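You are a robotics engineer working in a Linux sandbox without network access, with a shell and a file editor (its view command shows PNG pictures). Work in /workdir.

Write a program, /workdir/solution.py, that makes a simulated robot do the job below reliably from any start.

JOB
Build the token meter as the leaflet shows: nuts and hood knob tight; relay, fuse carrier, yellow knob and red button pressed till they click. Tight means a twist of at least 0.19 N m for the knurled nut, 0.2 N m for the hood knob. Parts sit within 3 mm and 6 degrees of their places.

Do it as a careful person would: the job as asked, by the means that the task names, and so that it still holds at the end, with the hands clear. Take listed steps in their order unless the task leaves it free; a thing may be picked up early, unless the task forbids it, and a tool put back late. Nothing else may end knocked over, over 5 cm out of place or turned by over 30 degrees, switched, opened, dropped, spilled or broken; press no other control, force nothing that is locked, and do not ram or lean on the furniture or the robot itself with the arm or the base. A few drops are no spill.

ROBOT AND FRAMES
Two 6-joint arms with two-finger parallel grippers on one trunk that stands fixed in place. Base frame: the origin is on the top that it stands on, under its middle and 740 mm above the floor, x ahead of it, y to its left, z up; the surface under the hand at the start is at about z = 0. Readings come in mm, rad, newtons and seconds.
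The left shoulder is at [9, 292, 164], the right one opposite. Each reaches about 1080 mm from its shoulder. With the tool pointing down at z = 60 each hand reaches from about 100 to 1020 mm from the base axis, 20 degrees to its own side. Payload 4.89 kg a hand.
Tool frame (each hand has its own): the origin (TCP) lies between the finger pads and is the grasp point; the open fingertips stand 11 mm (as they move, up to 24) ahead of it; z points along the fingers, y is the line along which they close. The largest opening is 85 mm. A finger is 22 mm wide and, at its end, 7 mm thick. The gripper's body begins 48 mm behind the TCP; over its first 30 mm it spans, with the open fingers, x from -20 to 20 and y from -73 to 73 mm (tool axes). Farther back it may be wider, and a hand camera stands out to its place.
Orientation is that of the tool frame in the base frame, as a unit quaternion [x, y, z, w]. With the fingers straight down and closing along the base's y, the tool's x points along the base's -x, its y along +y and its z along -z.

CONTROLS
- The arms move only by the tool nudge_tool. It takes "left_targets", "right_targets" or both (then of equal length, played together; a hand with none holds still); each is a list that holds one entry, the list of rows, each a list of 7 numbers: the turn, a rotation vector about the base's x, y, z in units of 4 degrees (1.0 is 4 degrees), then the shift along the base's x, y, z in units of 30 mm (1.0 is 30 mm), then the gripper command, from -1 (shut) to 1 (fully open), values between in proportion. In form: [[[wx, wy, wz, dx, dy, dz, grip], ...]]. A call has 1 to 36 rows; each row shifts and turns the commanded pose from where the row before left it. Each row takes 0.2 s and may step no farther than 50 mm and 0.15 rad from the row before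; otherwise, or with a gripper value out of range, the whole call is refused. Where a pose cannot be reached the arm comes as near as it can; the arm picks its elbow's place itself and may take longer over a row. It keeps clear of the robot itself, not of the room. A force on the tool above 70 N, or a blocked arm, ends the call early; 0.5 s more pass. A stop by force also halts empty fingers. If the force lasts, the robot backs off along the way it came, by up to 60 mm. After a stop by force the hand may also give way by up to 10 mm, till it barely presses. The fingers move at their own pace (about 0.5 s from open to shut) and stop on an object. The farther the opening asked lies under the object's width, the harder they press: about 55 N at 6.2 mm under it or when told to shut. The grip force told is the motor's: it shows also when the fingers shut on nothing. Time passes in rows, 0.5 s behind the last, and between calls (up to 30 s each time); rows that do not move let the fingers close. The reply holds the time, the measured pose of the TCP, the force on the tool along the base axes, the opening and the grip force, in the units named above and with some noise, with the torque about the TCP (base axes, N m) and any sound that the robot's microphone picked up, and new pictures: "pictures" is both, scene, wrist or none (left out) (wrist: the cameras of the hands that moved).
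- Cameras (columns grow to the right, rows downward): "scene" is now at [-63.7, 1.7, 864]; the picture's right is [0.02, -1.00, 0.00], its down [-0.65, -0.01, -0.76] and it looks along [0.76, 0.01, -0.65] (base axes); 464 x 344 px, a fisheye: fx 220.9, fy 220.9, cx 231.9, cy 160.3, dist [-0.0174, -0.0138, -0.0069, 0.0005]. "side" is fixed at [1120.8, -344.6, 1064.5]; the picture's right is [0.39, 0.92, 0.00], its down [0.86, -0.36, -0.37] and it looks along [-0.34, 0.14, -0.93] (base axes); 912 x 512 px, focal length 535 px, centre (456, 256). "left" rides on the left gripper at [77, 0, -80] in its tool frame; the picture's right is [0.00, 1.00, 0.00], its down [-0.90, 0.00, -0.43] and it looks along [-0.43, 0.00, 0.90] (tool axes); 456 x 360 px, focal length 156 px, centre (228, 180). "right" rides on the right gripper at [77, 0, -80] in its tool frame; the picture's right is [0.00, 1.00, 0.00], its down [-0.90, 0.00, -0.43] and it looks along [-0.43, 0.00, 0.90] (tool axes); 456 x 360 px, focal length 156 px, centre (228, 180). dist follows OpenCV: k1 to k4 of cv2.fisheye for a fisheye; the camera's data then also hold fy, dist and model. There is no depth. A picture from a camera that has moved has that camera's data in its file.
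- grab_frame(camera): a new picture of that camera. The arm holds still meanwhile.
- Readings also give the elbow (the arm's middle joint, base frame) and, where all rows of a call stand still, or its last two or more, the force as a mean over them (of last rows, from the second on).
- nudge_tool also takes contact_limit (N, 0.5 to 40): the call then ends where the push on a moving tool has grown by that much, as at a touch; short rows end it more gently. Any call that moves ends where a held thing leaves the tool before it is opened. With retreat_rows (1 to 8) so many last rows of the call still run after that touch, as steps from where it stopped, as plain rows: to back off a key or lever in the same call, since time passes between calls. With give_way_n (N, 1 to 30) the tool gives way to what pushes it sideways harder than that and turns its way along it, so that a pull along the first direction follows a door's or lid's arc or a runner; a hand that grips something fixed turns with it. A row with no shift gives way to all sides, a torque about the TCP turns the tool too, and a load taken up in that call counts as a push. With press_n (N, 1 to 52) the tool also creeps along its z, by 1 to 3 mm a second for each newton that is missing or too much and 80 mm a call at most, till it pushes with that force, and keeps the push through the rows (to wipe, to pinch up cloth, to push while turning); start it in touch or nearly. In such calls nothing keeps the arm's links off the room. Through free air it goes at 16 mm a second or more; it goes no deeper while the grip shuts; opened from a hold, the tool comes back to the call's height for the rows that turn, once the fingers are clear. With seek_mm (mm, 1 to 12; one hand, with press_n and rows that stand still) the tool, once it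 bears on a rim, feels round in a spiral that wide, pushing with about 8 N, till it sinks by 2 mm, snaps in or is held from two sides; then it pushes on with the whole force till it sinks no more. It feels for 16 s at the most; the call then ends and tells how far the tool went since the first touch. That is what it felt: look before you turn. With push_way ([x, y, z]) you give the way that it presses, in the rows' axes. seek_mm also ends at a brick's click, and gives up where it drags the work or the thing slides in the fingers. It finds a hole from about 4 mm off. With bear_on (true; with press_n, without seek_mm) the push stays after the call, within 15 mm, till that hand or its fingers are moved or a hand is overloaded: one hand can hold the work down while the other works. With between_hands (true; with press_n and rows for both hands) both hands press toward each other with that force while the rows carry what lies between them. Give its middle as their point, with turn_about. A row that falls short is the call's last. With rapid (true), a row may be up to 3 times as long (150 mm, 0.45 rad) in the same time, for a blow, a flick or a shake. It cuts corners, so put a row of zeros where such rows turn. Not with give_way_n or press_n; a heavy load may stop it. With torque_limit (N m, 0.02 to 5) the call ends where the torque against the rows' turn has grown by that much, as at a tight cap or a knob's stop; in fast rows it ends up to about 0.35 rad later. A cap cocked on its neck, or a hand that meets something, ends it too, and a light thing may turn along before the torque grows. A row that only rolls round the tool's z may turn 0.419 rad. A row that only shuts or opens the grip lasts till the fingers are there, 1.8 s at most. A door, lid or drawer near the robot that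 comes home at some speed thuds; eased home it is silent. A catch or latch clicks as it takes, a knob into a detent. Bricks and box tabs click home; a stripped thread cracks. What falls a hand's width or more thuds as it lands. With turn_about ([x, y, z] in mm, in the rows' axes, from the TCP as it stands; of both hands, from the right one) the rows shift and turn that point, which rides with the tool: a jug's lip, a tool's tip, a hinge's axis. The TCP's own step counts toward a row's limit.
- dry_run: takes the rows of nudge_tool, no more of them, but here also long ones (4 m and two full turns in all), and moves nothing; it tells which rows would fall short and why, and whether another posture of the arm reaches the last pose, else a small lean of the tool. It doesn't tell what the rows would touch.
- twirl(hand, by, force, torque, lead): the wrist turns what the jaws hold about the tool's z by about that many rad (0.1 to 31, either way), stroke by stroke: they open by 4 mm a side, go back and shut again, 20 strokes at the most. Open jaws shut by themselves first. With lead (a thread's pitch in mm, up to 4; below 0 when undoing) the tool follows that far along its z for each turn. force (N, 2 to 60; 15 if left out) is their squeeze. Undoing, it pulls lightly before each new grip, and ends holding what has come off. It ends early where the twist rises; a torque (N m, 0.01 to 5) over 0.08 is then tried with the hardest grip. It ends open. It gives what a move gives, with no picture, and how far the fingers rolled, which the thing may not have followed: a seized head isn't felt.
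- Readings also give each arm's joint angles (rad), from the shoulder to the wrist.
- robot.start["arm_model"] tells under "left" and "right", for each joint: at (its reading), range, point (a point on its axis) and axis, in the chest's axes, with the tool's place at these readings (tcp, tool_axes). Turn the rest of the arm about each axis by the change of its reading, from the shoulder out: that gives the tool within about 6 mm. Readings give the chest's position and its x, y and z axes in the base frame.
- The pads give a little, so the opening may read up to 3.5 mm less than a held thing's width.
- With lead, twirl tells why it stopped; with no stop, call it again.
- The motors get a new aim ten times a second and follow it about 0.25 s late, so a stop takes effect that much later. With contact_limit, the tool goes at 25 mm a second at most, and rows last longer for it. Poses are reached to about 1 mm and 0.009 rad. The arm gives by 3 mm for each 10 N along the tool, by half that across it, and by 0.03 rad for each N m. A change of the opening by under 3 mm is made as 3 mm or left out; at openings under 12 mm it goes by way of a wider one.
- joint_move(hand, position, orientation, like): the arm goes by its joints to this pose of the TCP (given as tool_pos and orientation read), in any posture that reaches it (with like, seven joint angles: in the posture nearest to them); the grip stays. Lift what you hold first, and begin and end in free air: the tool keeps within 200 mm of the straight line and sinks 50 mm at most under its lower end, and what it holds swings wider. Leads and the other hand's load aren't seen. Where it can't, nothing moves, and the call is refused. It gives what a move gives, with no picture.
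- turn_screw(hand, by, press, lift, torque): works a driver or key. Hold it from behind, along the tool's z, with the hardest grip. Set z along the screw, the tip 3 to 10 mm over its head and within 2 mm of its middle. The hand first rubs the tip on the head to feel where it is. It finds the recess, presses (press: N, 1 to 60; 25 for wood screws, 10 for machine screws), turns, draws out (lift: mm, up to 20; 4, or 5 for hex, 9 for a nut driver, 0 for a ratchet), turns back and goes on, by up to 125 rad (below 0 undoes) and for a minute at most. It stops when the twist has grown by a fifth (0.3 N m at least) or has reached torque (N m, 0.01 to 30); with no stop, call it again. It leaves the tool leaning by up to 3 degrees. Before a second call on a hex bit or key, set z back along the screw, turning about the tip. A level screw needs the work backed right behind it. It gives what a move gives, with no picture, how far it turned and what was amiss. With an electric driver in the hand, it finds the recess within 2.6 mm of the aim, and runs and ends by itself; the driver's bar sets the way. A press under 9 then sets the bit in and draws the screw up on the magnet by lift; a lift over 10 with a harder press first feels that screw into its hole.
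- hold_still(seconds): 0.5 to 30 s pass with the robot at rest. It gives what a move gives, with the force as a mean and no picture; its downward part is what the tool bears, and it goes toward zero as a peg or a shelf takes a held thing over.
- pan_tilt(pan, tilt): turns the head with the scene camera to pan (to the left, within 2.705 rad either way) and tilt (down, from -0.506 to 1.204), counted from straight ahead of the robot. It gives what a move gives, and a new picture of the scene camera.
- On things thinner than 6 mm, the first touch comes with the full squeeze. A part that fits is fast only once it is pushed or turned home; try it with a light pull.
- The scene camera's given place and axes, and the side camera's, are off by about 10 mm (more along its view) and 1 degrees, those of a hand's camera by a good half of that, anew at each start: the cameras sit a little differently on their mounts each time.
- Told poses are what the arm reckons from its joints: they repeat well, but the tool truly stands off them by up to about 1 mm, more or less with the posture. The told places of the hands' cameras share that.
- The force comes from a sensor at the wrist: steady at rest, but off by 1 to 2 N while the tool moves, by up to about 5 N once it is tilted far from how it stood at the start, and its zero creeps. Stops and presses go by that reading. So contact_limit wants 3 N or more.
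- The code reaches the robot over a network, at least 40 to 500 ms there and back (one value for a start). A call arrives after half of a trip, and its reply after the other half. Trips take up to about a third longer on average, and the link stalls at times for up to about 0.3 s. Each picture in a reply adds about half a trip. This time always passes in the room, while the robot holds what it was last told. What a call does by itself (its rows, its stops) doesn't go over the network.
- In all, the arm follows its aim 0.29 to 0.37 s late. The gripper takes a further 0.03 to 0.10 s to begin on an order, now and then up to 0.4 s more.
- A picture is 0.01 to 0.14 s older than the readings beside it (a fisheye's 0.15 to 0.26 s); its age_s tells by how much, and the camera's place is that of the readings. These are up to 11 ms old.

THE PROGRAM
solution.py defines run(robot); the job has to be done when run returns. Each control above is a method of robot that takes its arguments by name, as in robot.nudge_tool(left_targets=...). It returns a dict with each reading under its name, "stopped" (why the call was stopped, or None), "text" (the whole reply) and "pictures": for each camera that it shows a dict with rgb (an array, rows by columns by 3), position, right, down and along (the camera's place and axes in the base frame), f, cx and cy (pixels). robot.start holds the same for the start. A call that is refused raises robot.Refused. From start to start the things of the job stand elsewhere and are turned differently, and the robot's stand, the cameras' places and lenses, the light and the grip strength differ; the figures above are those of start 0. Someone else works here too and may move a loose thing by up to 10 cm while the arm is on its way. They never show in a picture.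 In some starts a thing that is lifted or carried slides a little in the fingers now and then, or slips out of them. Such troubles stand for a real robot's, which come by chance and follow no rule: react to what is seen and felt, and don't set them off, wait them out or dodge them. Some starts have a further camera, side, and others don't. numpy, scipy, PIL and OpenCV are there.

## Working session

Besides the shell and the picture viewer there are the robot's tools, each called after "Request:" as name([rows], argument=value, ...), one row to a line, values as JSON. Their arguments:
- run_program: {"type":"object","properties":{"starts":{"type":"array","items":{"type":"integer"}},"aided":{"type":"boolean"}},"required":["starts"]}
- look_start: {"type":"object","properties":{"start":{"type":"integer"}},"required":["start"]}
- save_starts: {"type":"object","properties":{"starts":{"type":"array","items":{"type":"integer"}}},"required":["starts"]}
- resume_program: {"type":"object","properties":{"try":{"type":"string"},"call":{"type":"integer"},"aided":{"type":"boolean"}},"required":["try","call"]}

Start 0 reads:
time_s: 0.0
left_tool_pos: [555.6, 78.8, 328.4]
left_orientation: [0.0, 1.0, 0.0, -0.001]
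left_ft_force: [0.0, 0.0, 0.0]
left_moment: [0.0, 0.0, 0.0]
left_finger_gap: 85.2
left_grip_force: 0.1
left_joint angles: [0.379, 0.225, 0.0, 1.367, 1.59, 1.571, 0.377]
left_elbow: [146.0, 378.0, 578.0]
right_tool_pos: [588.6, -435.7, 274.3]
right_orientation: [0.0, 1.0, 0.0, 0.0]
right_ft_force: [0.0, 0.0, 0.0]
right_moment: [0.0, 0.0, 0.0]
right_finger_gap: 85.2
right_grip_force: 0.1
right_joint angles: [-0.286, 0.061, 0.0, 1.695, 1.756, 1.571, -0.286]
right_elbow: [87.1, -420.9, 588.1]
chest position: [0.0, -0.1, 163.9]
chest axes: [[1.0, 0.0, 0.0], [0.0, 1.0, 0.0], [0.0, 0.0, 1.0]]
head pan, tilt: [0.017, 0.703]
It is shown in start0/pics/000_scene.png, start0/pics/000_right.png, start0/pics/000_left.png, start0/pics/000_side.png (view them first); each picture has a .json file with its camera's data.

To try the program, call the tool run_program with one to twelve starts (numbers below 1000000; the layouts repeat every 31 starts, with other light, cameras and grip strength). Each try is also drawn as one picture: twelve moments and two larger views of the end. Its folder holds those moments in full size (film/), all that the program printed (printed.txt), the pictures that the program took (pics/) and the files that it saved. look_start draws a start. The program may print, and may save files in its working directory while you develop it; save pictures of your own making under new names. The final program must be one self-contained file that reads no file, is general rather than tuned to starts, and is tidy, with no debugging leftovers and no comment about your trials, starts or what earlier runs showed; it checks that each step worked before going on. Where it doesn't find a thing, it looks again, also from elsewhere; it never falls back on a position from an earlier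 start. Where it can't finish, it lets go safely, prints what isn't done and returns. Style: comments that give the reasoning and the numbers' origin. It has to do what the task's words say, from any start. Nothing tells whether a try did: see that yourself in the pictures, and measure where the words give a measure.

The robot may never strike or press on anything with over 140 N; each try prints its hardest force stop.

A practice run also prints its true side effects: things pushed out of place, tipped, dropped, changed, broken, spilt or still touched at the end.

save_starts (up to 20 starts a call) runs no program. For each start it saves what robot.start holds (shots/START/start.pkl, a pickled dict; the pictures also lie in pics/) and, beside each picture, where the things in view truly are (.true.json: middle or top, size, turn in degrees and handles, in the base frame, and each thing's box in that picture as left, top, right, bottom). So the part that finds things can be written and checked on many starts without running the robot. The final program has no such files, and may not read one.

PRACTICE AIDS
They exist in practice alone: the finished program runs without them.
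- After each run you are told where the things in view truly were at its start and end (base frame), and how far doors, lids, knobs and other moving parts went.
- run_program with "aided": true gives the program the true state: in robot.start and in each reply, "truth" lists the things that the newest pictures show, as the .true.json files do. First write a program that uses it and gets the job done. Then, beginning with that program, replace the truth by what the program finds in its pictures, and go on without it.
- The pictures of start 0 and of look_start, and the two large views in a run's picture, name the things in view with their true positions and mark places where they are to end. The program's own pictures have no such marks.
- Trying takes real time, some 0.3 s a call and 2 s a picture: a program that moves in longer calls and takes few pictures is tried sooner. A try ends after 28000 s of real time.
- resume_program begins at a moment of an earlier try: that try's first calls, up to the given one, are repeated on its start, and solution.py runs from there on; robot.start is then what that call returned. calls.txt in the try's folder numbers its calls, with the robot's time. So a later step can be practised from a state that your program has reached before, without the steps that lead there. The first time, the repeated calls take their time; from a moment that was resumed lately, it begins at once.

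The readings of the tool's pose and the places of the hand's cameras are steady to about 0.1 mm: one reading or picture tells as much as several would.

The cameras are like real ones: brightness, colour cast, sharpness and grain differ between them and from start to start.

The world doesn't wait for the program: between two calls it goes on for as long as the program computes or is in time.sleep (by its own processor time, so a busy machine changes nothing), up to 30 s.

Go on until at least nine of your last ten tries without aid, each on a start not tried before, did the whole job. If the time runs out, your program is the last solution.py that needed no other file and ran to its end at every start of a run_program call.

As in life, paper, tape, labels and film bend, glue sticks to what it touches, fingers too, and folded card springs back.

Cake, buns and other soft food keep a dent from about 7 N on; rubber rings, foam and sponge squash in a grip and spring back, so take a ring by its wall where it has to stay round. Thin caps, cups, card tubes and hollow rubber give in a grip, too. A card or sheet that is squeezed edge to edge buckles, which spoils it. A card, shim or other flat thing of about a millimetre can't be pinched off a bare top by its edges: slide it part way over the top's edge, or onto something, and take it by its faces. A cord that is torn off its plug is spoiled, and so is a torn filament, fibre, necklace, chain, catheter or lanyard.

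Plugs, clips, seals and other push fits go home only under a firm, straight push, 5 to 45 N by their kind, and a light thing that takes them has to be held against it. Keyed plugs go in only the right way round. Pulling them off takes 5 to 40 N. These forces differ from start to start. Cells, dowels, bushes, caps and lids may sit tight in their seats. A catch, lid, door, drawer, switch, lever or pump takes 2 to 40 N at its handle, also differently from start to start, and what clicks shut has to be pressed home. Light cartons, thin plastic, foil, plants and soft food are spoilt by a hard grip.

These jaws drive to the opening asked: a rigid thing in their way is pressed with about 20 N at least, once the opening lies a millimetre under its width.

```bash
cd /workdir; ls -laR . | head -60; for f in start0/pics/*.json; do echo $f; cat $f; echo; done; nproc; free -g; python3 -c "import cv2, scipy, numpy; print(cv2.__version__, scipy.__version__, numpy.__version__)"
```

```text
.:
total 16
drwxr-xr-x  4 agent agent 4096 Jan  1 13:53 .
drwxr-xr-x 22 root  root  4096 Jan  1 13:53 ..
drwxr-xr-x  2 agent agent 4096 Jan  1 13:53 pics
drwxr-xr-x  3 agent agent 4096 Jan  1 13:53 start0

./pics:
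total 8
drwxr-xr-x 2 agent agent 4096 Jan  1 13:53 .
drwxr-xr-x 4 agent agent 4096 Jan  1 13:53 ..

./start0:
total 12
drwxr-xr-x 3 agent agent 4096 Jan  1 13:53 .
drwxr-xr-x 4 agent agent 4096 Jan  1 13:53 ..
drwxr-xr-x 2 agent agent 4096 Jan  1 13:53 pics

./start0/pics:
total 1612
drwxr-xr-x 2 agent agent   4096 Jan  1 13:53 .
drwxr-xr-x 3 agent agent   4096 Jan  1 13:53 ..
-rw-r--r-- 1 agent agent    185 Jan  1  1970 000_left.json
-rw-r--r-- 1 agent agent 236327 Jan  1  1970 000_left.png
-rw-r--r-- 1 agent agent    191 Jan  1  1970 000_right.json
-rw-r--r-- 1 agent agent 305336 Jan  1  1970 000_right.png
-rw-r--r-- 1 agent agent    271 Jan  1  1970 000_scene.json
-rw-r--r-- 1 agent agent 258417 Jan  1  1970 000_scene.png
-rw-r--r-- 1 agent agent    197 Jan  1  1970 000_side.json
-rw-r--r-- 1 agent agent 815386 Jan  1  1970 000_side.png
start0/pics/000_left.json
{"position": [478.3, 79.3, 407.6], "right": [0.002, 1.0, 0.0019], "down": [0.9029, -0.0027, 0.43], "along": [0.43, 0.0008, -0.9029], "f": 156.4, "cx": 228.0, "cy": 180.0, "age_s": 0.03}
start0/pics/000_right.json
{"position": [511.2, -435.6, 354.0], "right": [0.001, 1.0, 0.0016], "down": [0.9024, -0.0017, 0.4309], "along": [0.4309, 0.001, -0.9024], "f": 156.4, "cx": 228.0, "cy": 180.0, "age_s": 0.051}
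start0/pics/000_scene.json
{"position": [-63.7, 1.7, 864.0], "right": [0.0173, -0.9999, 0.0], "down": [-0.6472, -0.0112, -0.7623], "along": [0.7621, 0.0132, -0.6473], "f": 220.9, "cx": 231.9, "cy": 160.3, "fy": 220.9, "dist": [-0.0174, -0.0138, -0.0069, 0.0005], "model": "fisheye", "age_s": 0.244}
start0/pics/000_side.json
{"position": [1120.8, -344.6, 1064.5], "right": [0.3864, 0.9223, 0.0], "down": [0.8565, -0.3588, -0.3711], "along": [-0.3423, 0.1434, -0.9286], "f": 534.6, "cx": 456.0, "cy": 256.0, "age_s": 0.099}
2
               total        used        free      shared  buff/cache   available
Mem:               3           0           3           0           0           3
Swap:              0           0           0
4.12.0 1.16.1 2.3.5
```

View /workdir/start0/pics/000_scene.png

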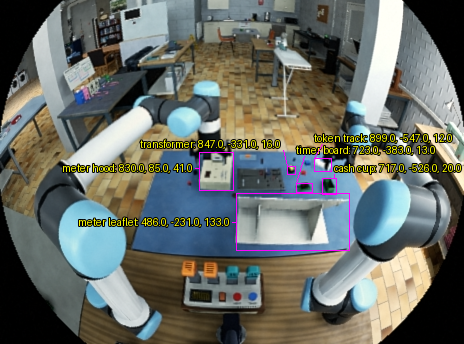

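View /workdir/start0/pics/000_right.png

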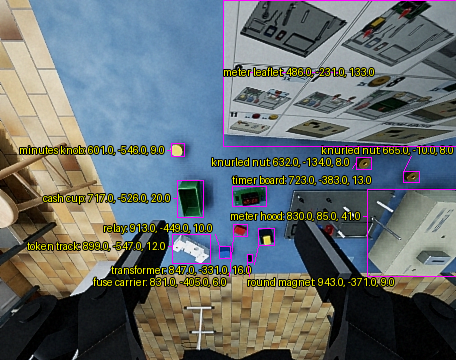

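View /workdir/start0/pics/000_left.png

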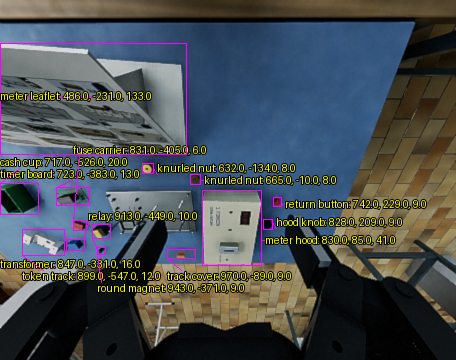

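View /workdir/start0/pics/000_side.png

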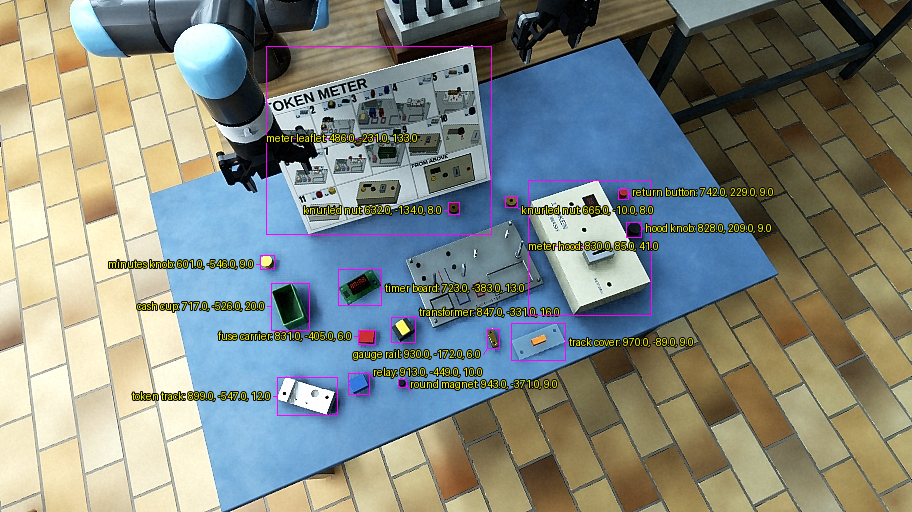

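Request:
save_starts(starts=[0,1,2,3,4,5,6,7,8,9,10,11,12,13,14,15,16,17,18,19])

```text
shots/0: start.pkl, pics/000_scene.true.json, pics/000_right.true.json, pics/000_left.true.json, pics/000_side.true.json
shots/1: start.pkl, pics/000_scene.true.json, pics/000_right.true.json, pics/000_left.true.json, pics/000_side.true.json
shots/2: start.pkl, pics/000_scene.true.json, pics/000_right.true.json, pics/000_left.true.json, pics/000_side.true.json
shots/3: start.pkl, pics/000_scene.true.json, pics/000_right.true.json, pics/000_left.true.json, pics/000_side.true.json
shots/4: start.pkl, pics/000_scene.true.json, pics/000_right.true.json, pics/000_left.true.json, pics/000_side.true.json
shots/5: start.pkl, pics/000_scene.true.json, pics/000_right.true.json, pics/000_left.true.json, pics/000_side.true.json
shots/6: start.pkl, pics/000_scene.true.json, pics/000_right.true.json, pics/000_left.true.json, pics/000_side.true.json
shots/7: start.pkl, pics/000_scene.true.json, pics/000_right.true.json, pics/000_left.true.json, pics/000_side.true.json
shots/8: start.pkl, pics/000_scene.true.json, pics/000_right.true.json, pics/000_left.true.json, pics/000_side.true.json
shots/9: start.pkl, pics/000_scene.true.json, pics/000_right.true.json, pics/000_left.true.json, pics/000_side.true.json
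shots/10: start.pkl, pics/000_scene.true.json, pics/000_right.true.json, pics/000_left.true.json, pics/000_side.true.json
shots/11: start.pkl, pics/000_scene.true.json, pics/000_right.true.json, pics/000_left.true.json, pics/000_side.true.json
shots/12: start.pkl, pics/000_scene.true.json, pics/000_right.true.json, pics/000_left.true.json, pics/000_side.true.json
shots/13: start.pkl, pics/000_scene.true.json, pics/000_right.true.json, pics/000_left.true.json, pics/000_side.true.json
shots/14: start.pkl, pics/000_scene.true.json, pics/000_right.true.json, pics/000_left.true.json, pics/000_side.true.json
shots/15: start.pkl, pics/000_scene.true.json, pics/000_right.true.json, pics/000_left.true.json, pics/000_side.true.json
shots/16: start.pkl, pics/000_scene.true.json, pics/000_right.true.json, pics/000_left.true.json, pics/000_side.true.json
shots/17: start.pkl, pics/000_scene.true.json, pics/000_right.true.json, pics/000_left.true.json, pics/000_side.true.json
shots/18: start.pkl, pics/000_scene.true.json, pics/000_right.true.json, pics/000_left.true.json, pics/000_side.true.json
shots/19: start.pkl, pics/000_scene.true.json, pics/000_right.true.json, pics/000_left.true.json, pics/000_side.true.json
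```

Request:
look_start(start=1)

```text
time_s: 0.0
left_tool_pos: [571.8, 477.6, 268.1]
left_orientation: [0.0, 1.0, 0.0, 0.0]
left_ft_force: [0.0, 0.0, 0.0]
left_moment: [0.0, 0.0, 0.0]
left_finger_gap: 85.2
left_grip_force: 0.1
left_joint angles: [-0.375, 0.031, 0.0, 1.742, 1.773, 1.571, -0.375]
left_elbow: [75.0, 418.0, 589.2]
right_tool_pos: [444.5, -527.3, 280.5]
right_orientation: [-0.001, 1.0, 0.0, 0.0]
right_ft_force: [0.0, 0.0, 0.0]
right_moment: [0.0, 0.0, 0.0]
right_finger_gap: 85.2
right_grip_force: 0.0
right_joint angles: [-0.614, -0.269, 0.0, 1.97, 1.702, 1.571, -0.616]
right_elbow: [-27.9, -349.2, 574.0]
chest position: [0.1, -0.1, 164.0]
chest axes: [[1.0, 0.0, 0.0], [0.0, 1.0, 0.0], [0.0, 0.0, 1.0]]
head pan, tilt: [-0.136, 1.201]
pictures: runs/002_start1/pics/000_scene.png, runs/002_start1/pics/000_right.png, runs/002_start1/pics/000_left.png, runs/002_start1/pics/000_side.png
```

```bash
cd /workdir; ls shots/0 shots/0/pics; cat shots/0/pics/000_side.true.json; echo; python3 -c "
import pickle
s=pickle.load(open('shots/0/start.pkl','rb'))
for k,v in s.items():
    if k!='pictures': print(k,':',v)
print({k:{a:(b if a!='rgb' else b.shape) for a,b in v.items()} for k,v in s['pictures'].items()})
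"
```

```text
shots/0:
pics
start.pkl

shots/0/pics:
000_left.json
000_left.png
000_left.true.json
000_right.json
000_right.png
000_right.true.json
000_scene.json
000_scene.png
000_scene.true.json
000_side.json
000_side.png
000_side.true.json
{"time_s": 0.0, "things": [{"name": "timer board", "centre": [723.0, -383.0, 13.0], "size": [80.0, 44.0, 26.0], "yaw": 101.0, "tilt": 0, "foot_top_z": [0.0, 26.0], "box": [338, 269, 381, 305]}, {"name": "transformer", "centre": [847.0, -331.0, 16.0], "size": [36.0, 30.0, 32.0], "yaw": 103.0, "tilt": 0, "foot_top_z": [0.0, 32.0], "box": [391, 317, 415, 342]}, {"name": "token track", "centre": [899.0, -547.0, 12.0], "size": [100.0, 42.0, 24.0], "yaw": 51.0, "tilt": 0, "foot_top_z": [0.0, 24.0], "box": [277, 377, 337, 415]}, {"name": "gauge rail", "centre": [930.0, -172.0, 6.0], "size": [36.0, 12.0, 11.0], "yaw": -4.0, "tilt": 0, "foot_top_z": [0.0, 11.0], "box": [487, 329, 499, 348]}, {"name": "round magnet", "centre": [943.0, -371.0, 9.0], "size": [14.0, 14.0, 18.0], "yaw": 0.0, "tilt": 0, "foot_top_z": [0.0, 18.0], "box": [398, 379, 406, 387]}, {"name": "track cover", "centre": [970.0, -89.0, 9.0], "size": [100.0, 42.0, 18.0], "yaw": 89.0, "tilt": 0, "foot_top_z": [0.0, 18.0], "box": [511, 323, 565, 360]}, {"name": "cash cup", "centre": [717.0, -526.0, 20.0], "size": [80.0, 44.0, 40.0], "yaw": -177.0, "tilt": 0, "foot_top_z": [0.0, 40.0], "box": [271, 283, 309, 330]}, {"name": "meter hood", "centre": [830.0, 85.0, 41.0], "size": [244.0, 154.0, 81.0], "yaw": -3.0, "tilt": 0, "foot_top_z": [0.0, 81.0], "box": [528, 180, 651, 315]}, {"name": "relay", "centre": [913.0, -449.0, 10.0], "size": [20.0, 26.0, 32.0], "yaw": -85.0, "tilt": 90, "foot_top_z": [0.0, 20.0], "box": [348, 373, 369, 394]}, {"name": "fuse carrier", "centre": [831.0,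 -405.0, 6.0], "size": [12.0, 24.0, 30.0], "yaw": -115.0, "tilt": 90, "foot_top_z": [0.0, 12.0], "box": [358, 330, 375, 344]}, {"name": "knurled nut", "centre": [665.0, -10.0, 8.0], "size": [25.0, 25.0, 15.0], "yaw": -143.0, "tilt": 0, "foot_top_z": [0.0, 15.0], "box": [505, 196, 517, 207]}, {"name": "knurled nut", "centre": [632.0, -134.0, 8.0], "size": [25.0, 25.0, 15.0], "yaw": 57.0, "tilt": 0, "foot_top_z": [0.0, 15.0], "box": [448, 202, 459, 214]}, {"name": "hood knob", "centre": [828.0, 209.0, 9.0], "size": [27.0, 27.0, 18.0], "yaw": 165.0, "tilt": 0, "foot_top_z": [0.0, 18.0], "box": [626, 222, 641, 237]}, {"name": "minutes knob", "centre": [601.0, -546.0, 9.0], "size": [25.0, 25.0, 18.0], "yaw": 175.0, "tilt": 0, "foot_top_z": [0.0, 18.0], "box": [260, 255, 274, 269]}, {"name": "return button", "centre": [742.0, 229.0, 9.0], "size": [18.0, 18.0, 18.0], "yaw": -81.0, "tilt": 0, "foot_top_z": [0.0, 18.0], "box": [618, 189, 628, 199]}, {"name": "meter leaflet", "centre": [486.0, -231.0, 133.0], "size": [420.0, 193.0, 265.0], "yaw": 86.0, "tilt": 0, "foot_top_z": [0.0, 265.0], "box": [266, 46, 491, 234]}]}
stopped : None
text : time_s: 0.0
left_tool_pos: [555.6, 78.8, 328.4]
left_orientation: [0.0, 1.0, 0.0, -0.001]
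left_ft_force: [0.0, 0.0, 0.0]
left_moment: [0.0, 0.0, 0.0]
left_finger_gap: 85.2
left_grip_force: 0.1
left_joint angles: [0.379, 0.225, 0.0, 1.367, 1.59, 1.571, 0.377]
left_elbow: [146.0, 378.0, 578.0]
right_tool_pos: [588.6, -435.7, 274.3]
right_orientation: [0.0, 1.0, 0.0, 0.0]
right_ft_force: [0.0, 0.0, 0.0]
right_moment: [0.0, 0.0, 0.0]
right_finger_gap: 85.2
right_grip_force: 0.1
right_joint angles: [-0.286, 0.061, 0.0, 1.695, 1.756, 1.571, -0.286]
right_elbow: [87.1, -420.9, 588.1]
chest position: [0.0, -0.1, 163.9]
chest axes: [[1.0, 0.0, 0.0], [0.0, 1.0, 0.0], [0.0, 0.0, 1.0]]
head pan, tilt: [0.017, 0.703]
time_s : 0.0
left_tool_pos : [555.6, 78.8, 328.4]
left_orientation : [0.0, 1.0, 0.0, -0.001]
left_ft_force : [0.0, 0.0, 0.0]
left_moment : [0.0, 0.0, 0.0]
left_finger_gap : 85.2
left_grip_force : 0.1
left_joint angles : [0.379, 0.225, 0.0, 1.367, 1.59, 1.571, 0.377]
left_elbow : [146.0, 378.0, 578.0]
right_tool_pos : [588.6, -435.7, 274.3]
right_orientation : [0.0, 1.0, 0.0, 0.0]
right_ft_force : [0.0, 0.0, 0.0]
right_moment : [0.0, 0.0, 0.0]
right_finger_gap : 85.2
right_grip_force : 0.1
right_joint angles : [-0.286, 0.061, 0.0, 1.695, 1.756, 1.571, -0.286]
right_elbow : [87.1, -420.9, 588.1]
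chest position : [0.0, -0.1, 163.9]
chest axes : [[1.0, 0.0, 0.0], [0.0, 1.0, 0.0], [0.0, 0.0, 1.0]]
head pan, tilt : [0.017, 0.703]
arm_model : {'left': {'at': [0.37804, 0.22497, 0.0, 1.36589, 1.58965, 1.57062, 0.37734], 'range': [[-2.96706, 2.96706], [-1.65806, 1.95477], [0.0, 0.0], [0.03491, 2.86234], [-1.15192, 4.76475], [-2.96706, 2.96706], [-3.05433, 3.05433]], 'point': [[60.0, 420.0, 0.0], [9.1, 291.7, 0.0], [9.1, 291.7, 0.0], [145.5, 378.5, 414.3], [509.8, 233.8, 406.5], [462.9, 115.8, 406.5], [555.7, 78.9, 306.3]], 'axis': [[0.0, 0.0, -1.0], [0.3692, 0.9294, 0.0], [0.0, 0.0, 0.0], [0.3692, 0.9294, 0.0], [-0.3692, -0.9294, 0.0], [0.9294, -0.3692, -0.0012], [0.0011, -0.0003, 1.0]], 'slides': [False, False, False, False, False, False, False], 'tcp': [555.5, 78.9, 164.3], 'tool_axes': [[-1.0, 0.0008, 0.0011], [0.0008, 1.0, 0.0003], [-0.0011, 0.0003, -1.0]]}, 'right': {'at': [-0.28571, 0.06161, 0.0, 1.69402, 1.75563, 1.57045, -0.28571], 'range': [[-2.96706, 2.96706], [-1.65806, 1.95477], [0.0, 0.0], [0.03491, 2.86234], [-1.15192, 4.76475], [-2.96706, 2.96706], [-3.05433, 3.05433]], 'point': [[60.0, -420.0, 0.0], [98.9, -287.6, 0.0], [98.9, -287.6, 0.0], [87.0, -420.6, 424.2], [456.8, -529.2, 352.2], [492.5, -407.4, 352.2], [588.5, -435.5, 252.2]], 'axis': [[0.0, 0.0, 1.0], [0.2818, 0.9595, 0.0], [0.0, 0.0, 0.0], [0.2818, 0.9595, 0.0], [-0.2818, -0.9595, 0.0], [-0.9595, 0.2818, -0.0001], [0.0002, 0.0002, -1.0]], 'slides': [False, False, False, False, False, False, False], 'tcp': [588.5, -435.5, 110.2], 'tool_axes': [[-1.0, -0.0001, -0.0002], [-0.0001, 1.0, 0.0002], [0.0002, 0.0002, -1.0]]}}
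{'scene': {'position': array([-63.7,   1.7, 864. ]), 'right': array([ 0.0173, -0.9999,  0.    ]), 'down': array([-0.6472, -0.0112, -0.7623]), 'along': array([ 0.7621,  0.0132, -0.6473]), 'f': 220.9, 'cx': 231.9, 'cy': 160.3, 'fy': 220.9, 'dist': array([-0.0174, -0.0138, -0.0069,  0.0005]), 'model': 'fisheye', 'age_s': 0.244, 'rgb': (344, 464, 3)}, 'right': {'position': array([ 511.2, -435.6,  354. ]), 'right': array([0.001 , 1.    , 0.0016]), 'down': array([ 0.9024, -0.0017,  0.4309]), 'along': array([ 0.4309,  0.001 , -0.9024]), 'f': 156.4, 'cx': 228.0, 'cy': 180.0, 'age_s': 0.051, 'rgb': (360, 456, 3)}, 'left': {'position': array([478.3,  79.3, 407.6]), 'right': array([0.002 , 1.    , 0.0019]), 'down': array([ 0.9029, -0.0027,  0.43  ]), 'along': array([ 4.300e-01,  8.000e-04, -9.029e-01]), 'f': 156.4, 'cx': 228.0, 'cy': 180.0, 'age_s': 0.03, 'rgb': (360, 456, 3)}, 'side': {'position': array([1120.8, -344.6, 1064.5]), 'right': array([0.3864, 0.9223, 0.    ]), 'down': array([ 0.8565, -0.3588, -0.3711]), 'along': array([-0.3423,  0.1434, -0.9286]), 'f': 534.6, 'cx': 456.0, 'cy': 256.0, 'age_s': 0.099, 'rgb': (512, 912, 3)}}
```

View /workdir/runs/002_start1/pics/000_side.png

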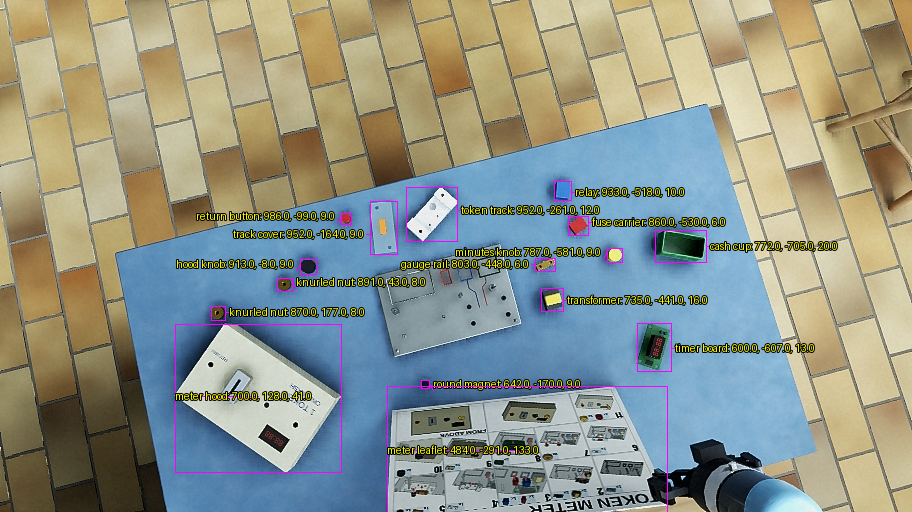

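Request:
save_starts(starts=[20,21,22,23,24,25,26,27,28,29,30,31,32,33])

```text
shots/20: start.pkl, pics/000_scene.true.json, pics/000_right.true.json, pics/000_left.true.json, pics/000_side.true.json
shots/21: start.pkl, pics/000_scene.true.json, pics/000_right.true.json, pics/000_left.true.json, pics/000_side.true.json
shots/22: start.pkl, pics/000_scene.true.json, pics/000_right.true.json, pics/000_left.true.json, pics/000_side.true.json
shots/23: start.pkl, pics/000_scene.true.json, pics/000_right.true.json, pics/000_left.true.json, pics/000_side.true.json
shots/24: start.pkl, pics/000_scene.true.json, pics/000_right.true.json, pics/000_left.true.json, pics/000_side.true.json
shots/25: start.pkl, pics/000_scene.true.json, pics/000_right.true.json, pics/000_left.true.json, pics/000_side.true.json
shots/26: start.pkl, pics/000_scene.true.json, pics/000_right.true.json, pics/000_left.true.json, pics/000_side.true.json
shots/27: start.pkl, pics/000_scene.true.json, pics/000_right.true.json, pics/000_left.true.json, pics/000_side.true.json
shots/28: start.pkl, pics/000_scene.true.json, pics/000_right.true.json, pics/000_left.true.json, pics/000_side.true.json
shots/29: start.pkl, pics/000_scene.true.json, pics/000_right.true.json, pics/000_left.true.json, pics/000_side.true.json
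shots/30: start.pkl, pics/000_scene.true.json, pics/000_right.true.json, pics/000_left.true.json, pics/000_side.true.json
shots/31: start.pkl, pics/000_scene.true.json, pics/000_right.true.json, pics/000_left.true.json, pics/000_side.true.json
shots/32: start.pkl, pics/000_scene.true.json, pics/000_right.true.json, pics/000_left.true.json, pics/000_side.true.json
shots/33: start.pkl, pics/000_scene.true.json, pics/000_right.true.json, pics/000_left.true.json, pics/000_side.true.json
```

```bash
cd /workdir; cat > summ.py <<'E'
import json,glob,pickle,numpy as np
for s in range(34):
    T={}
    cams=[]
    for f in sorted(glob.glob(f'shots/{s}/pics/*.true.json')):
        cams.append(f.split('_')[-1].split('.')[0])
        for t in json.load(open(f))['things']:
            T[(t['name'],tuple(t['centre']))]=t
    st=pickle.load(open(f'shots/{s}/start.pkl','rb'))
    print(s,len(T),'side' in cams,st['left_tool_pos'],st['right_tool_pos'])
    print('   ', '; '.join(f"{t['name'].split()[-1] if 'knob' not in t['name'] else t['name'][0]+'knob'} {t['centre'][0]:.0f},{t['centre'][1]:.0f},{t['centre'][2]:.0f} y{t['yaw']:.0f}"+(f" t{t['tilt']}" if t['tilt'] else '') for k,t in sorted(T.items())))
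E
python3 summ.py | head -30
```

```text
0 16 True [555.6, 78.8, 328.4] [588.6, -435.7, 274.3]
    cup 717,-526,20 y-177; carrier 831,-405,6 y-115 t90; rail 930,-172,6 y-4; hknob 828,209,9 y165; nut 632,-134,8 y57; nut 665,-10,8 y-143; hood 830,85,41 y-3; leaflet 486,-231,133 y86; mknob 601,-546,9 y175; relay 913,-449,10 y-85 t90; button 742,229,9 y-81; magnet 943,-371,9 y0; board 723,-383,13 y101; track 899,-547,12 y51; cover 970,-89,9 y89; transformer 847,-331,16 y103
1 16 True [571.8, 477.6, 268.1] [444.5, -527.3, 280.5]
    cup 772,-705,20 y-115; carrier 860,-530,6 y-71 t90; rail 803,-448,6 y98; hknob 913,-8,9 y38; nut 870,177,8 y-179; nut 891,43,8 y-81; hood 700,128,41 y42; leaflet 484,-291,133 y81; mknob 787,-581,9 y-49; relay 933,-518,10 y160 t90; button 986,-99,9 y167; magnet 642,-170,9 y35; board 600,-607,13 y-33; track 952,-261,12 y-56; cover 952,-164,9 y172; transformer 735,-441,16 y-1
2 16 True [553.6, 87.8, 319.2] [470.8, -397.2, 338.2]
    cup 815,-675,20 y81; carrier 914,-187,6 y11 t90; rail 637,-230,6 y-136; hknob 929,202,9 y-17; nut 860,10,8 y91; nut 967,150,8 y38; hood 631,173,41 y-60; leaflet 473,-225,133 y88; mknob 916,-287,9 y51; relay 685,-381,10 y-149 t90; button 801,130,9 y-91; magnet 1002,35,9 y-119; board 812,-546,13 y-149; track 902,-409,12 y68; cover 922,-61,9 y105; transformer 669,-593,16 y-37
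3 16 True [558.1, 53.9, 266.4] [502.9, -342.7, 330.6]
    cup 840,-412,20 y144; carrier 924,-338,6 y148 t90; rail 663,-150,6 y-104; hknob 868,29,9 y123; nut 712,14,8 y-137; nut 912,313,8 y-81; hood 717,186,41 y-175; leaflet 501,-279,133 y90; mknob 777,-549,9 y13; relay 652,-333,10 y-14 t90; button 977,8,9 y-160; magnet 944,-56,9 y124; board 729,-417,13 y52; track 981,-433,12 y73; cover 917,-155,9 y92; transformer 867,-540,16 y18
4 16 True [560.5, 16.0, 327.7] [477.5, -395.9, 268.4]
    cup 906,-365,20 y98; carrier 670,-153,6 y169 t90; rail 796,-319,6 y89; hknob 702,24,9 y148; nut 972,22,8 y73; nut 984,155,8 y-133; hood 831,240,41 y89; leaflet 490,-244,133 y89; mknob 851,-375,9 y90; relay 704,-349,10 y-82 t90; button 939,311,9 y73; magnet 749,56,9 y-144; board 754,-533,13 y-113; track 975,-260,12 y29; cover 969,-117,9 y-154; transformer 856,-520,16 y-101
5 16 True [557.0, 69.6, 287.2] [456.4, -431.1, 308.6]
    cup 877,-616,20 y129; carrier 636,-314,6 y33 t90; rail 924,-87,6 y-162; hknob 861,43,9 y-147; nut 640,-240,8 y119; nut 917,14,8 y-44; hood 726,26,41 y-101; leaflet 490,-274,133 y94; mknob 670,-599,9 y-118; relay 951,-505,10 y80 t90; button 969,-138,9 y-113; magnet 923,-460,9 y-178; board 692,-493,13 y67; track 786,-480,12 y101; cover 943,-297,9 y-11; transformer 875,-503,16 y163
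6 16 True [552.9, 94.6, 268.5] [535.7, -549.9, 307.7]
    cup 916,-549,20 y82; carrier 666,-186,6 y47 t90; rail 905,-192,6 y-125; hknob 643,-88,9 y-84; nut 873,66,8 y-157; nut 991,-42,8 y-76; hood 692,220,41 y-17; leaflet 501,-237,133 y89; mknob 658,-347,9 y-119; relay 983,-451,10 y-180 t90; button 917,237,9 y16; magnet 1003,-229,9 y47; board 922,-349,13 y179; track 792,-331,12 y17; cover 979,51,9 y-75; transformer 813,-549,16 y62
7 16 True [559.1, 48.6, 321.5] [475.2, -370.9, 314.7]
    cup 668,-607,20 y-122; carrier 762,-359,6 y66 t90; rail 975,-89,6 y-157; hknob 917,158,9 y31; nut 894,254,8 y-52; nut 949,-296,8 y-6; hood 720,125,41 y-59; leaflet 474,-277,133 y84; mknob 715,-363,9 y95; relay 637,-514,10 y-59 t90; button 899,111,9 y-167; magnet 927,-116,9 y32; board 732,-498,13 y-29; track 917,-588,12 y-66; cover 956,44,9 y88; transformer 935,-358,16 y-31
8 16 True [475.0, 1.8, 250.0] [499.6, -523.9, 287.4]
    cup 955,-516,20 y-113; carrier 901,-601,6 y-137 t90; rail 890,-701,6 y1; hknob 910,65,9 y138; nut 837,-11,8 y155; nut 947,-213,8 y-146; hood 682,75,41 y180; leaflet 473,-254,133 y85; mknob 632,-351,9 y-1; relay 809,-408,10 y179 t90; button 886,229,9 y-172; magnet 925,-410,9 y-37; board 603,-594,13 y-157; track 775,-512,12 y-158; cover 843,-82,9 y-178; transformer 815,-710,16 y-85
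9 16 True [558.8, 49.0, 325.5] [463.0, -531.3, 256.4]
    cup 743,-430,20 y-105; carrier 800,-545,6 y94 t90; rail 676,-431,6 y132; hknob 807,89,9 y-80; nut 656,-186,8 y46; nut 952,263,8 y-95; hood 632,224,41 y-61; leaflet 515,-234,133 y88; mknob 941,-404,9 y-152; relay 912,-250,10 y78 t90; button 893,-24,9 y171; magnet 879,90,9 y-70; board 689,-338,13 y168; track 853,-354,12 y-99; cover 910,-111,9 y84; transformer 644,-512,16 y161
10 16 True [560.9, 8.6, 336.0] [619.6, -464.9, 268.1]
    cup 893,-449,20 y-57; carrier 666,-50,6 y39 t90; rail 720,-340,6 y13; hknob 796,28,9 y-12; nut 844,5,8 y-9; nut 914,30,8 y100; hood 620,229,41 y-44; leaflet 525,-208,133 y88; mknob 805,-412,9 y74; relay 775,-336,10 y-48 t90; button 863,107,9 y40; magnet 750,-454,9 y-48; board 857,-577,13 y-132; track 900,-322,12 y-1; cover 952,-200,9 y-120; transformer 758,-595,16 y-90
11 16 True [550.5, 107.4, 247.8] [424.6, -366.7, 254.9]
    cup 843,-488,20 y19; carrier 957,-285,6 y-154 t90; rail 921,-375,6 y-153; hknob 881,289,9 y166; nut 746,21,8 y-42; nut 905,-246,8 y-163; hood 661,172,41 y175; leaflet 571,-222,133 y93; mknob 729,-562,9 y-4; relay 975,-367,10 y84 t90; button 959,-8,9 y-162; magnet 974,-425,9 y-22; board 736,-360,13 y56; track 849,-368,12 y-95; cover 938,-102,9 y-73; transformer 961,-523,16 y-175
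12 16 True [560.9, 6.3, 329.5] [539.7, -493.0, 291.0]
    cup 877,-623,20 y-163; carrier 926,-209,6 y140 t90; rail 925,-375,6 y41; hknob 936,115,9 y-131; nut 651,-115,8 y93; nut 657,-53,8 y5; hood 669,162,41 y-171; leaflet 490,-223,133 y91; mknob 657,-259,9 y61; relay 927,-287,10 y-89 t90; button 884,136,9 y-137; magnet 844,-410,9 y-50; board 777,-482,13 y-22; track 668,-470,12 y-91; cover 930,26,9 y132; transformer 985,-278,16 y104
13 16 True [559.9, 41.6, 308.4] [431.0, -359.3, 252.6]
    cup 793,-337,20 y178; carrier 885,-412,6 y-122 t90; rail 1012,-325,6 y96; hknob 777,27,9 y115; nut 879,154,8 y166; nut 997,-36,8 y52; hood 634,226,41 y144; leaflet 517,-178,133 y96; mknob 667,-100,9 y-167; relay 674,-499,10 y-139 t90; button 950,222,9 y62; magnet 665,-244,9 y-65; board 746,-414,13 y-10; track 942,-206,12 y-134; cover 919,-49,9 y101; transformer 950,-342,16 y-121
14 16 True [559.7, 44.9, 272.1] [523.9, -543.1, 283.0]
    cup 853,-508,20 y25; carrier 722,-512,6 y66 t90; rail 930,-171,6 y-78; hknob 985,71,9 y40; nut 635,-108,8 y-144; nut 984,-72,8 y34; hood 673,184,41 y125; leaflet 483,-253,133 y92; mknob 968,-441,9 y-8; relay 700,-417,10 y-39 t90; button 967,338,9 y-101; magnet 940,-279,9 y-58; board 698,-587,13 y88; track 891,-376,12 y-16; cover 905,94,9 y118; transformer 777,-339,16 y10
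```

```bash
cd /workdir; python3 summ.py | tail -38 | cut -c1-520; python3 - <<'E'
from PIL import Image
ims=[]
for s in range(6):
    ims.append(Image.open(f'/workdir/shots/{s}/pics/000_side.png').convert('RGB'))
W=Image.new('RGB',(912*2,512*3))
for i,im in enumerate(ims): W.paste(im,((i%2)*912,(i//2)*512))
W.save('/workdir/pics/m.png')
E
```

```text
15 16 True [642.1, 84.6, 255.1] [545.5, -413.8, 311.4]
    cup 905,-566,20 y-79; carrier 962,-247,6 y-123 t90; rail 845,-323,6 y-29; hknob 936,347,9 y37; nut 700,25,8 y168; nut 952,235,8 y66; hood 748,265,41 y-158; leaflet 519,-198,133 y89; mknob 768,-323,9 y-113; relay 810,-394,10 y-108 t90; button 970,1,9 y171; magnet 672,-83,9 y59; board 962,-428,13 y111; track 765,-519,12 y176; cover 846,56,9 y88; transformer 610,-454,16 y-114
16 16 True [471.7, -54.9, 280.9] [459.0, -581.2, 240.1]
    cup 829,-684,20 y79; carrier 679,-587,6 y37 t90; rail 753,-571,6 y-127; hknob 743,-64,9 y-32; nut 939,136,8 y7; nut 963,-406,8 y-57; hood 816,154,41 y-82; leaflet 542,-212,133 y87; mknob 625,-586,9 y166; relay 680,-318,10 y-179 t90; button 935,-88,9 y176; magnet 842,-16,9 y-73; board 663,-496,13 y177; track 858,-513,12 y167; cover 937,-162,9 y27; transformer 757,-436,16 y-79
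17 16 True [641.8, 84.1, 256.2] [454.2, -431.8, 253.9]
    cup 785,-493,20 y-111; carrier 903,-454,6 y76 t90; rail 621,-199,6 y-100; hknob 644,30,9 y-156; nut 947,-152,8 y146; nut 978,340,8 y137; hood 758,263,41 y-6; leaflet 484,-242,133 y88; mknob 911,-579,9 y-129; relay 758,-312,10 y109 t90; button 892,88,9 y78; magnet 947,-209,9 y94; board 831,-343,13 y109; track 935,-283,12 y48; cover 955,14,9 y165; transformer 724,-579,16 y-80
18 16 True [553.7, 87.8, 321.5] [568.8, -409.6, 313.7]
    cup 889,-383,20 y-84; carrier 650,-104,6 y-10 t90; rail 657,-238,6 y3; hknob 851,47,9 y154; nut 950,237,8 y50; nut 985,88,8 y80; hood 692,250,41 y118; leaflet 495,-263,133 y97; mknob 896,-202,9 y-179; relay 806,-526,10 y-121 t90; button 652,-28,9 y-26; magnet 906,-460,9 y-36; board 989,-410,13 y128; track 750,-377,12 y37; cover 970,-21,9 y-163; transformer 725,-574,16 y129
19 16 True [560.8, 1.5, 317.0] [493.2, -583.2, 336.7]
    cup 612,-514,20 y-87; carrier 678,-488,6 y36 t90; rail 901,-498,6 y100; hknob 782,-69,9 y171; nut 616,-193,8 y5; nut 723,-53,8 y-166; hood 727,154,41 y-14; leaflet 473,-241,133 y92; mknob 660,-301,9 y55; relay 724,-579,10 y-46 t90; button 941,-64,9 y67; magnet 816,-590,9 y125; board 975,-432,13 y164; track 806,-453,12 y125; cover 944,-188,9 y-24; transformer 978,-320,16 y38
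20 16 True [557.9, 57.5, 343.8] [463.1, -384.6, 261.5]
    cup 949,-565,20 y-70; carrier 571,-431,6 y-26 t90; rail 974,-381,6 y108; hknob 783,27,9 y168; nut 953,299,8 y-38; nut 967,-194,8 y-57; hood 652,223,41 y9; leaflet 525,-171,133 y100; mknob 948,-330,9 y-83; relay 703,-505,10 y-85 t90; button 863,90,9 y-16; magnet 945,55,9 y-146; board 740,-403,13 y-152; track 848,-387,12 y73; cover 961,-40,9 y-47; transformer 799,-477,16 y178
21 16 True [474.4, 15.5, 271.5] [520.8, -556.8, 298.9]
    cup 677,-676,20 y1; carrier 649,-310,6 y75 t90; rail 912,-275,6 y-57; hknob 955,108,9 y53; nut 863,93,8 y33; nut 924,43,8 y104; hood 697,143,41 y63; leaflet 489,-269,133 y83; mknob 648,-590,9 y93; relay 802,-588,10 y-162 t90; button 853,-69,9 y60; magnet 888,-620,9 y151; board 958,-477,13 y-102; track 794,-497,12 y-153; cover 907,-149,9 y91; transformer 910,-387,16 y-107
22 16 True [474.0, 28.7, 301.3] [447.4, -490.9, 261.4]
    cup 933,-367,20 y0; carrier 641,-374,6 y-79 t90; rail 703,-443,6 y-34; hknob 924,-176,9 y-29; nut 871,12,8 y15; nut 917,232,8 y-20; hood 712,273,41 y-6; leaflet 480,-232,133 y83; mknob 989,-216,9 y-135; relay 802,-343,10 y-67 t90; button 902,123,9 y-14; magnet 664,-321,9 y97; board 704,-581,13 y-82; track 943,-480,12 y-135; cover 930,-56,9 y94; transformer 774,-431,16 y118
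23 16 True [573.9, 497.2, 268.0] [472.7, -445.7, 324.2]
    cup 909,-545,20 y2; carrier 659,-474,6 y9 t90; rail 768,-469,6 y-13; hknob 635,-58,9 y-153; nut 893,-57,8 y-15; nut 958,35,8 y5; hood 780,73,41 y-3; leaflet 465,-267,133 y93; mknob 954,-317,9 y-148; relay 885,-698,10 y136 t90; button 867,210,9 y-28; magnet 827,-405,9 y-178; board 924,-445,13 y106; track 613,-549,12 y26; cover 921,-174,9 y89; transformer 770,-613,16 y-91
24 16 True [474.6, 14.6, 288.0] [541.2, -469.4, 267.6]
    cup 938,-599,20 y97; carrier 747,-450,6 y1 t90; rail 935,-385,6 y70; hknob 937,161,9 y-172; nut 882,63,8 y-91; nut 901,-224,8 y107; hood 744,96,41 y87; leaflet 512,-254,133 y91; mknob 592,-592,9 y155; relay 828,-611,10 y-134 t90; button 904,-164,9 y23; magnet 678,-203,9 y-77; board 712,-533,13 y-86; track 896,-468,12 y-25; cover 937,-290,9 y179; transformer 653,-357,16 y-13
25 16 True [644.4, 56.5, 273.9] [512.0, -499.5, 309.1]
    cup 887,-579,20 y-25; carrier 674,-349,6 y107 t90; rail 929,-317,6 y-74; hknob 813,-73,9 y-61; nut 979,-212,8 y-127; nut 989,50,8 y-79; hood 811,132,41 y-54; leaflet 502,-219,133 y87; mknob 682,-562,9 y-142; relay 768,-435,10 y134 t90; button 873,-95,9 y-54; magnet 908,-268,9 y165; board 643,-484,13 y-18; track 875,-428,12 y163; cover 956,-111,9 y92; transformer 595,-576,16 y2
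26 16 True [558.4, 49.5, 317.2] [513.7, -493.1, 282.8]
    cup 951,-601,20 y-116; carrier 750,-492,6 y-102 t90; rail 664,-240,6 y-156; hknob 844,131,9 y135; nut 861,5,8 y-68; nut 976,-347,8 y140; hood 640,136,41 y-95; leaflet 484,-240,133 y94; mknob 993,-186,9 y-174; relay 640,-388,10 y-165 t90; button 920,142,9 y-35; magnet 948,-75,9 y155; board 865,-609,13 y-82; track 925,-201,12 y-93; cover 845,-454,9 y-98; transformer 664,-492,16 y47
27 16 True [559.0, 46.4, 344.1] [398.8, -394.4, 271.8]
    cup 954,-408,20 y-82; carrier 843,-626,6 y136 t90; rail 901,-395,6 y-104; hknob 870,199,9 y-166; nut 849,-89,8 y-170; nut 976,34,8 y-16; hood 677,150,41 y168; leaflet 498,-262,133 y89; mknob 867,-512,9 y115; relay 652,-409,10 y91 t90; button 1006,172,9 y166; magnet 936,-76,9 y-164; board 786,-482,13 y171; track 634,-648,12 y132; cover 927,-176,9 y84; transformer 957,-494,16 y-44
28 16 True [552.7, 99.2, 313.0] [574.2, -479.5, 297.7]
    cup 766,-361,20 y-126; carrier 658,-282,6 y17 t90; rail 888,-328,6 y-142; hknob 810,57,9 y113; nut 929,181,8 y4; nut 944,-167,8 y-112; hood 704,233,41 y35; leaflet 507,-241,133 y88; mknob 670,-467,9 y-138; relay 679,-357,10 y-5 t90; button 997,259,9 y-65; magnet 856,27,9 y132; board 789,-486,13 y-75; track 916,-456,12 y-105; cover 948,-65,9 y-127; transformer 976,-313,16 y-96
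29 16 True [560.9, -4.8, 315.1] [485.7, -595.6, 253.9]
    cup 848,-632,20 y154; carrier 899,-539,6 y-69 t90; rail 920,-299,6 y-46; hknob 657,-118,9 y-23; nut 759,-57,8 y51; nut 961,-44,8 y-40; hood 686,154,41 y77; leaflet 488,-245,133 y86; mknob 824,-456,9 y-147; relay 669,-452,10 y-62 t90; button 916,40,9 y134; magnet 782,-444,9 y57; board 500,-528,13 y-164; track 709,-669,12 y-18; cover 935,-118,9 y-164; transformer 886,-474,16 y-44
30 16 True [436.9, 465.5, 287.6] [493.8, -505.4, 315.4]
    cup 918,-568,20 y-82; carrier 809,-647,6 y-105 t90; rail 762,-88,6 y-75; hknob 1004,19,9 y8; nut 915,-145,8 y8; nut 987,-89,8 y20; hood 783,96,41 y-127; leaflet 495,-304,133 y90; mknob 982,-656,9 y94; relay 779,-552,10 y93 t90; button 886,-85,9 y-92; magnet 752,-444,9 y75; board 580,-651,13 y85; track 939,-434,12 y73; cover 946,-246,9 y124; transformer 805,-496,16 y165
31 16 True [560.4, 31.3, 321.8] [538.1, -516.2, 302.2]
    cup 717,-526,20 y-177; carrier 831,-405,6 y-115 t90; rail 930,-172,6 y-4; hknob 828,209,9 y165; nut 632,-134,8 y57; nut 665,-10,8 y-143; hood 830,85,41 y-3; leaflet 486,-231,133 y86; mknob 601,-546,9 y175; relay 913,-449,10 y-85 t90; button 742,229,9 y-81; magnet 943,-371,9 y0; board 723,-383,13 y101; track 899,-547,12 y51; cover 970,-89,9 y89; transformer 847,-331,16 y103
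32 16 True [560.4, -8.7, 312.0] [421.3, -533.4, 310.3]
    cup 772,-705,20 y-115; carrier 860,-530,6 y-71 t90; rail 803,-448,6 y98; hknob 913,-8,9 y38; nut 870,177,8 y-179; nut 891,43,8 y-81; hood 700,128,41 y42; leaflet 484,-291,133 y81; mknob 787,-581,9 y-49; relay 933,-518,10 y160 t90; button 986,-99,9 y167; magnet 642,-170,9 y35; board 600,-607,13 y-33; track 952,-261,12 y-56; cover 952,-164,9 y172; transformer 735,-441,16 y-1
33 16 True [559.4, 45.8, 271.9] [468.4, -433.4, 338.7]
    cup 815,-675,20 y81; carrier 914,-187,6 y11 t90; rail 637,-230,6 y-136; hknob 929,202,9 y-17; nut 860,10,8 y91; nut 967,150,8 y38; hood 631,173,41 y-60; leaflet 473,-225,133 y88; mknob 916,-287,9 y51; relay 685,-381,10 y-149 t90; button 801,130,9 y-91; magnet 1002,35,9 y-119; board 812,-546,13 y-149; track 902,-409,12 y68; cover 922,-61,9 y105; transformer 669,-593,16 y-37
```

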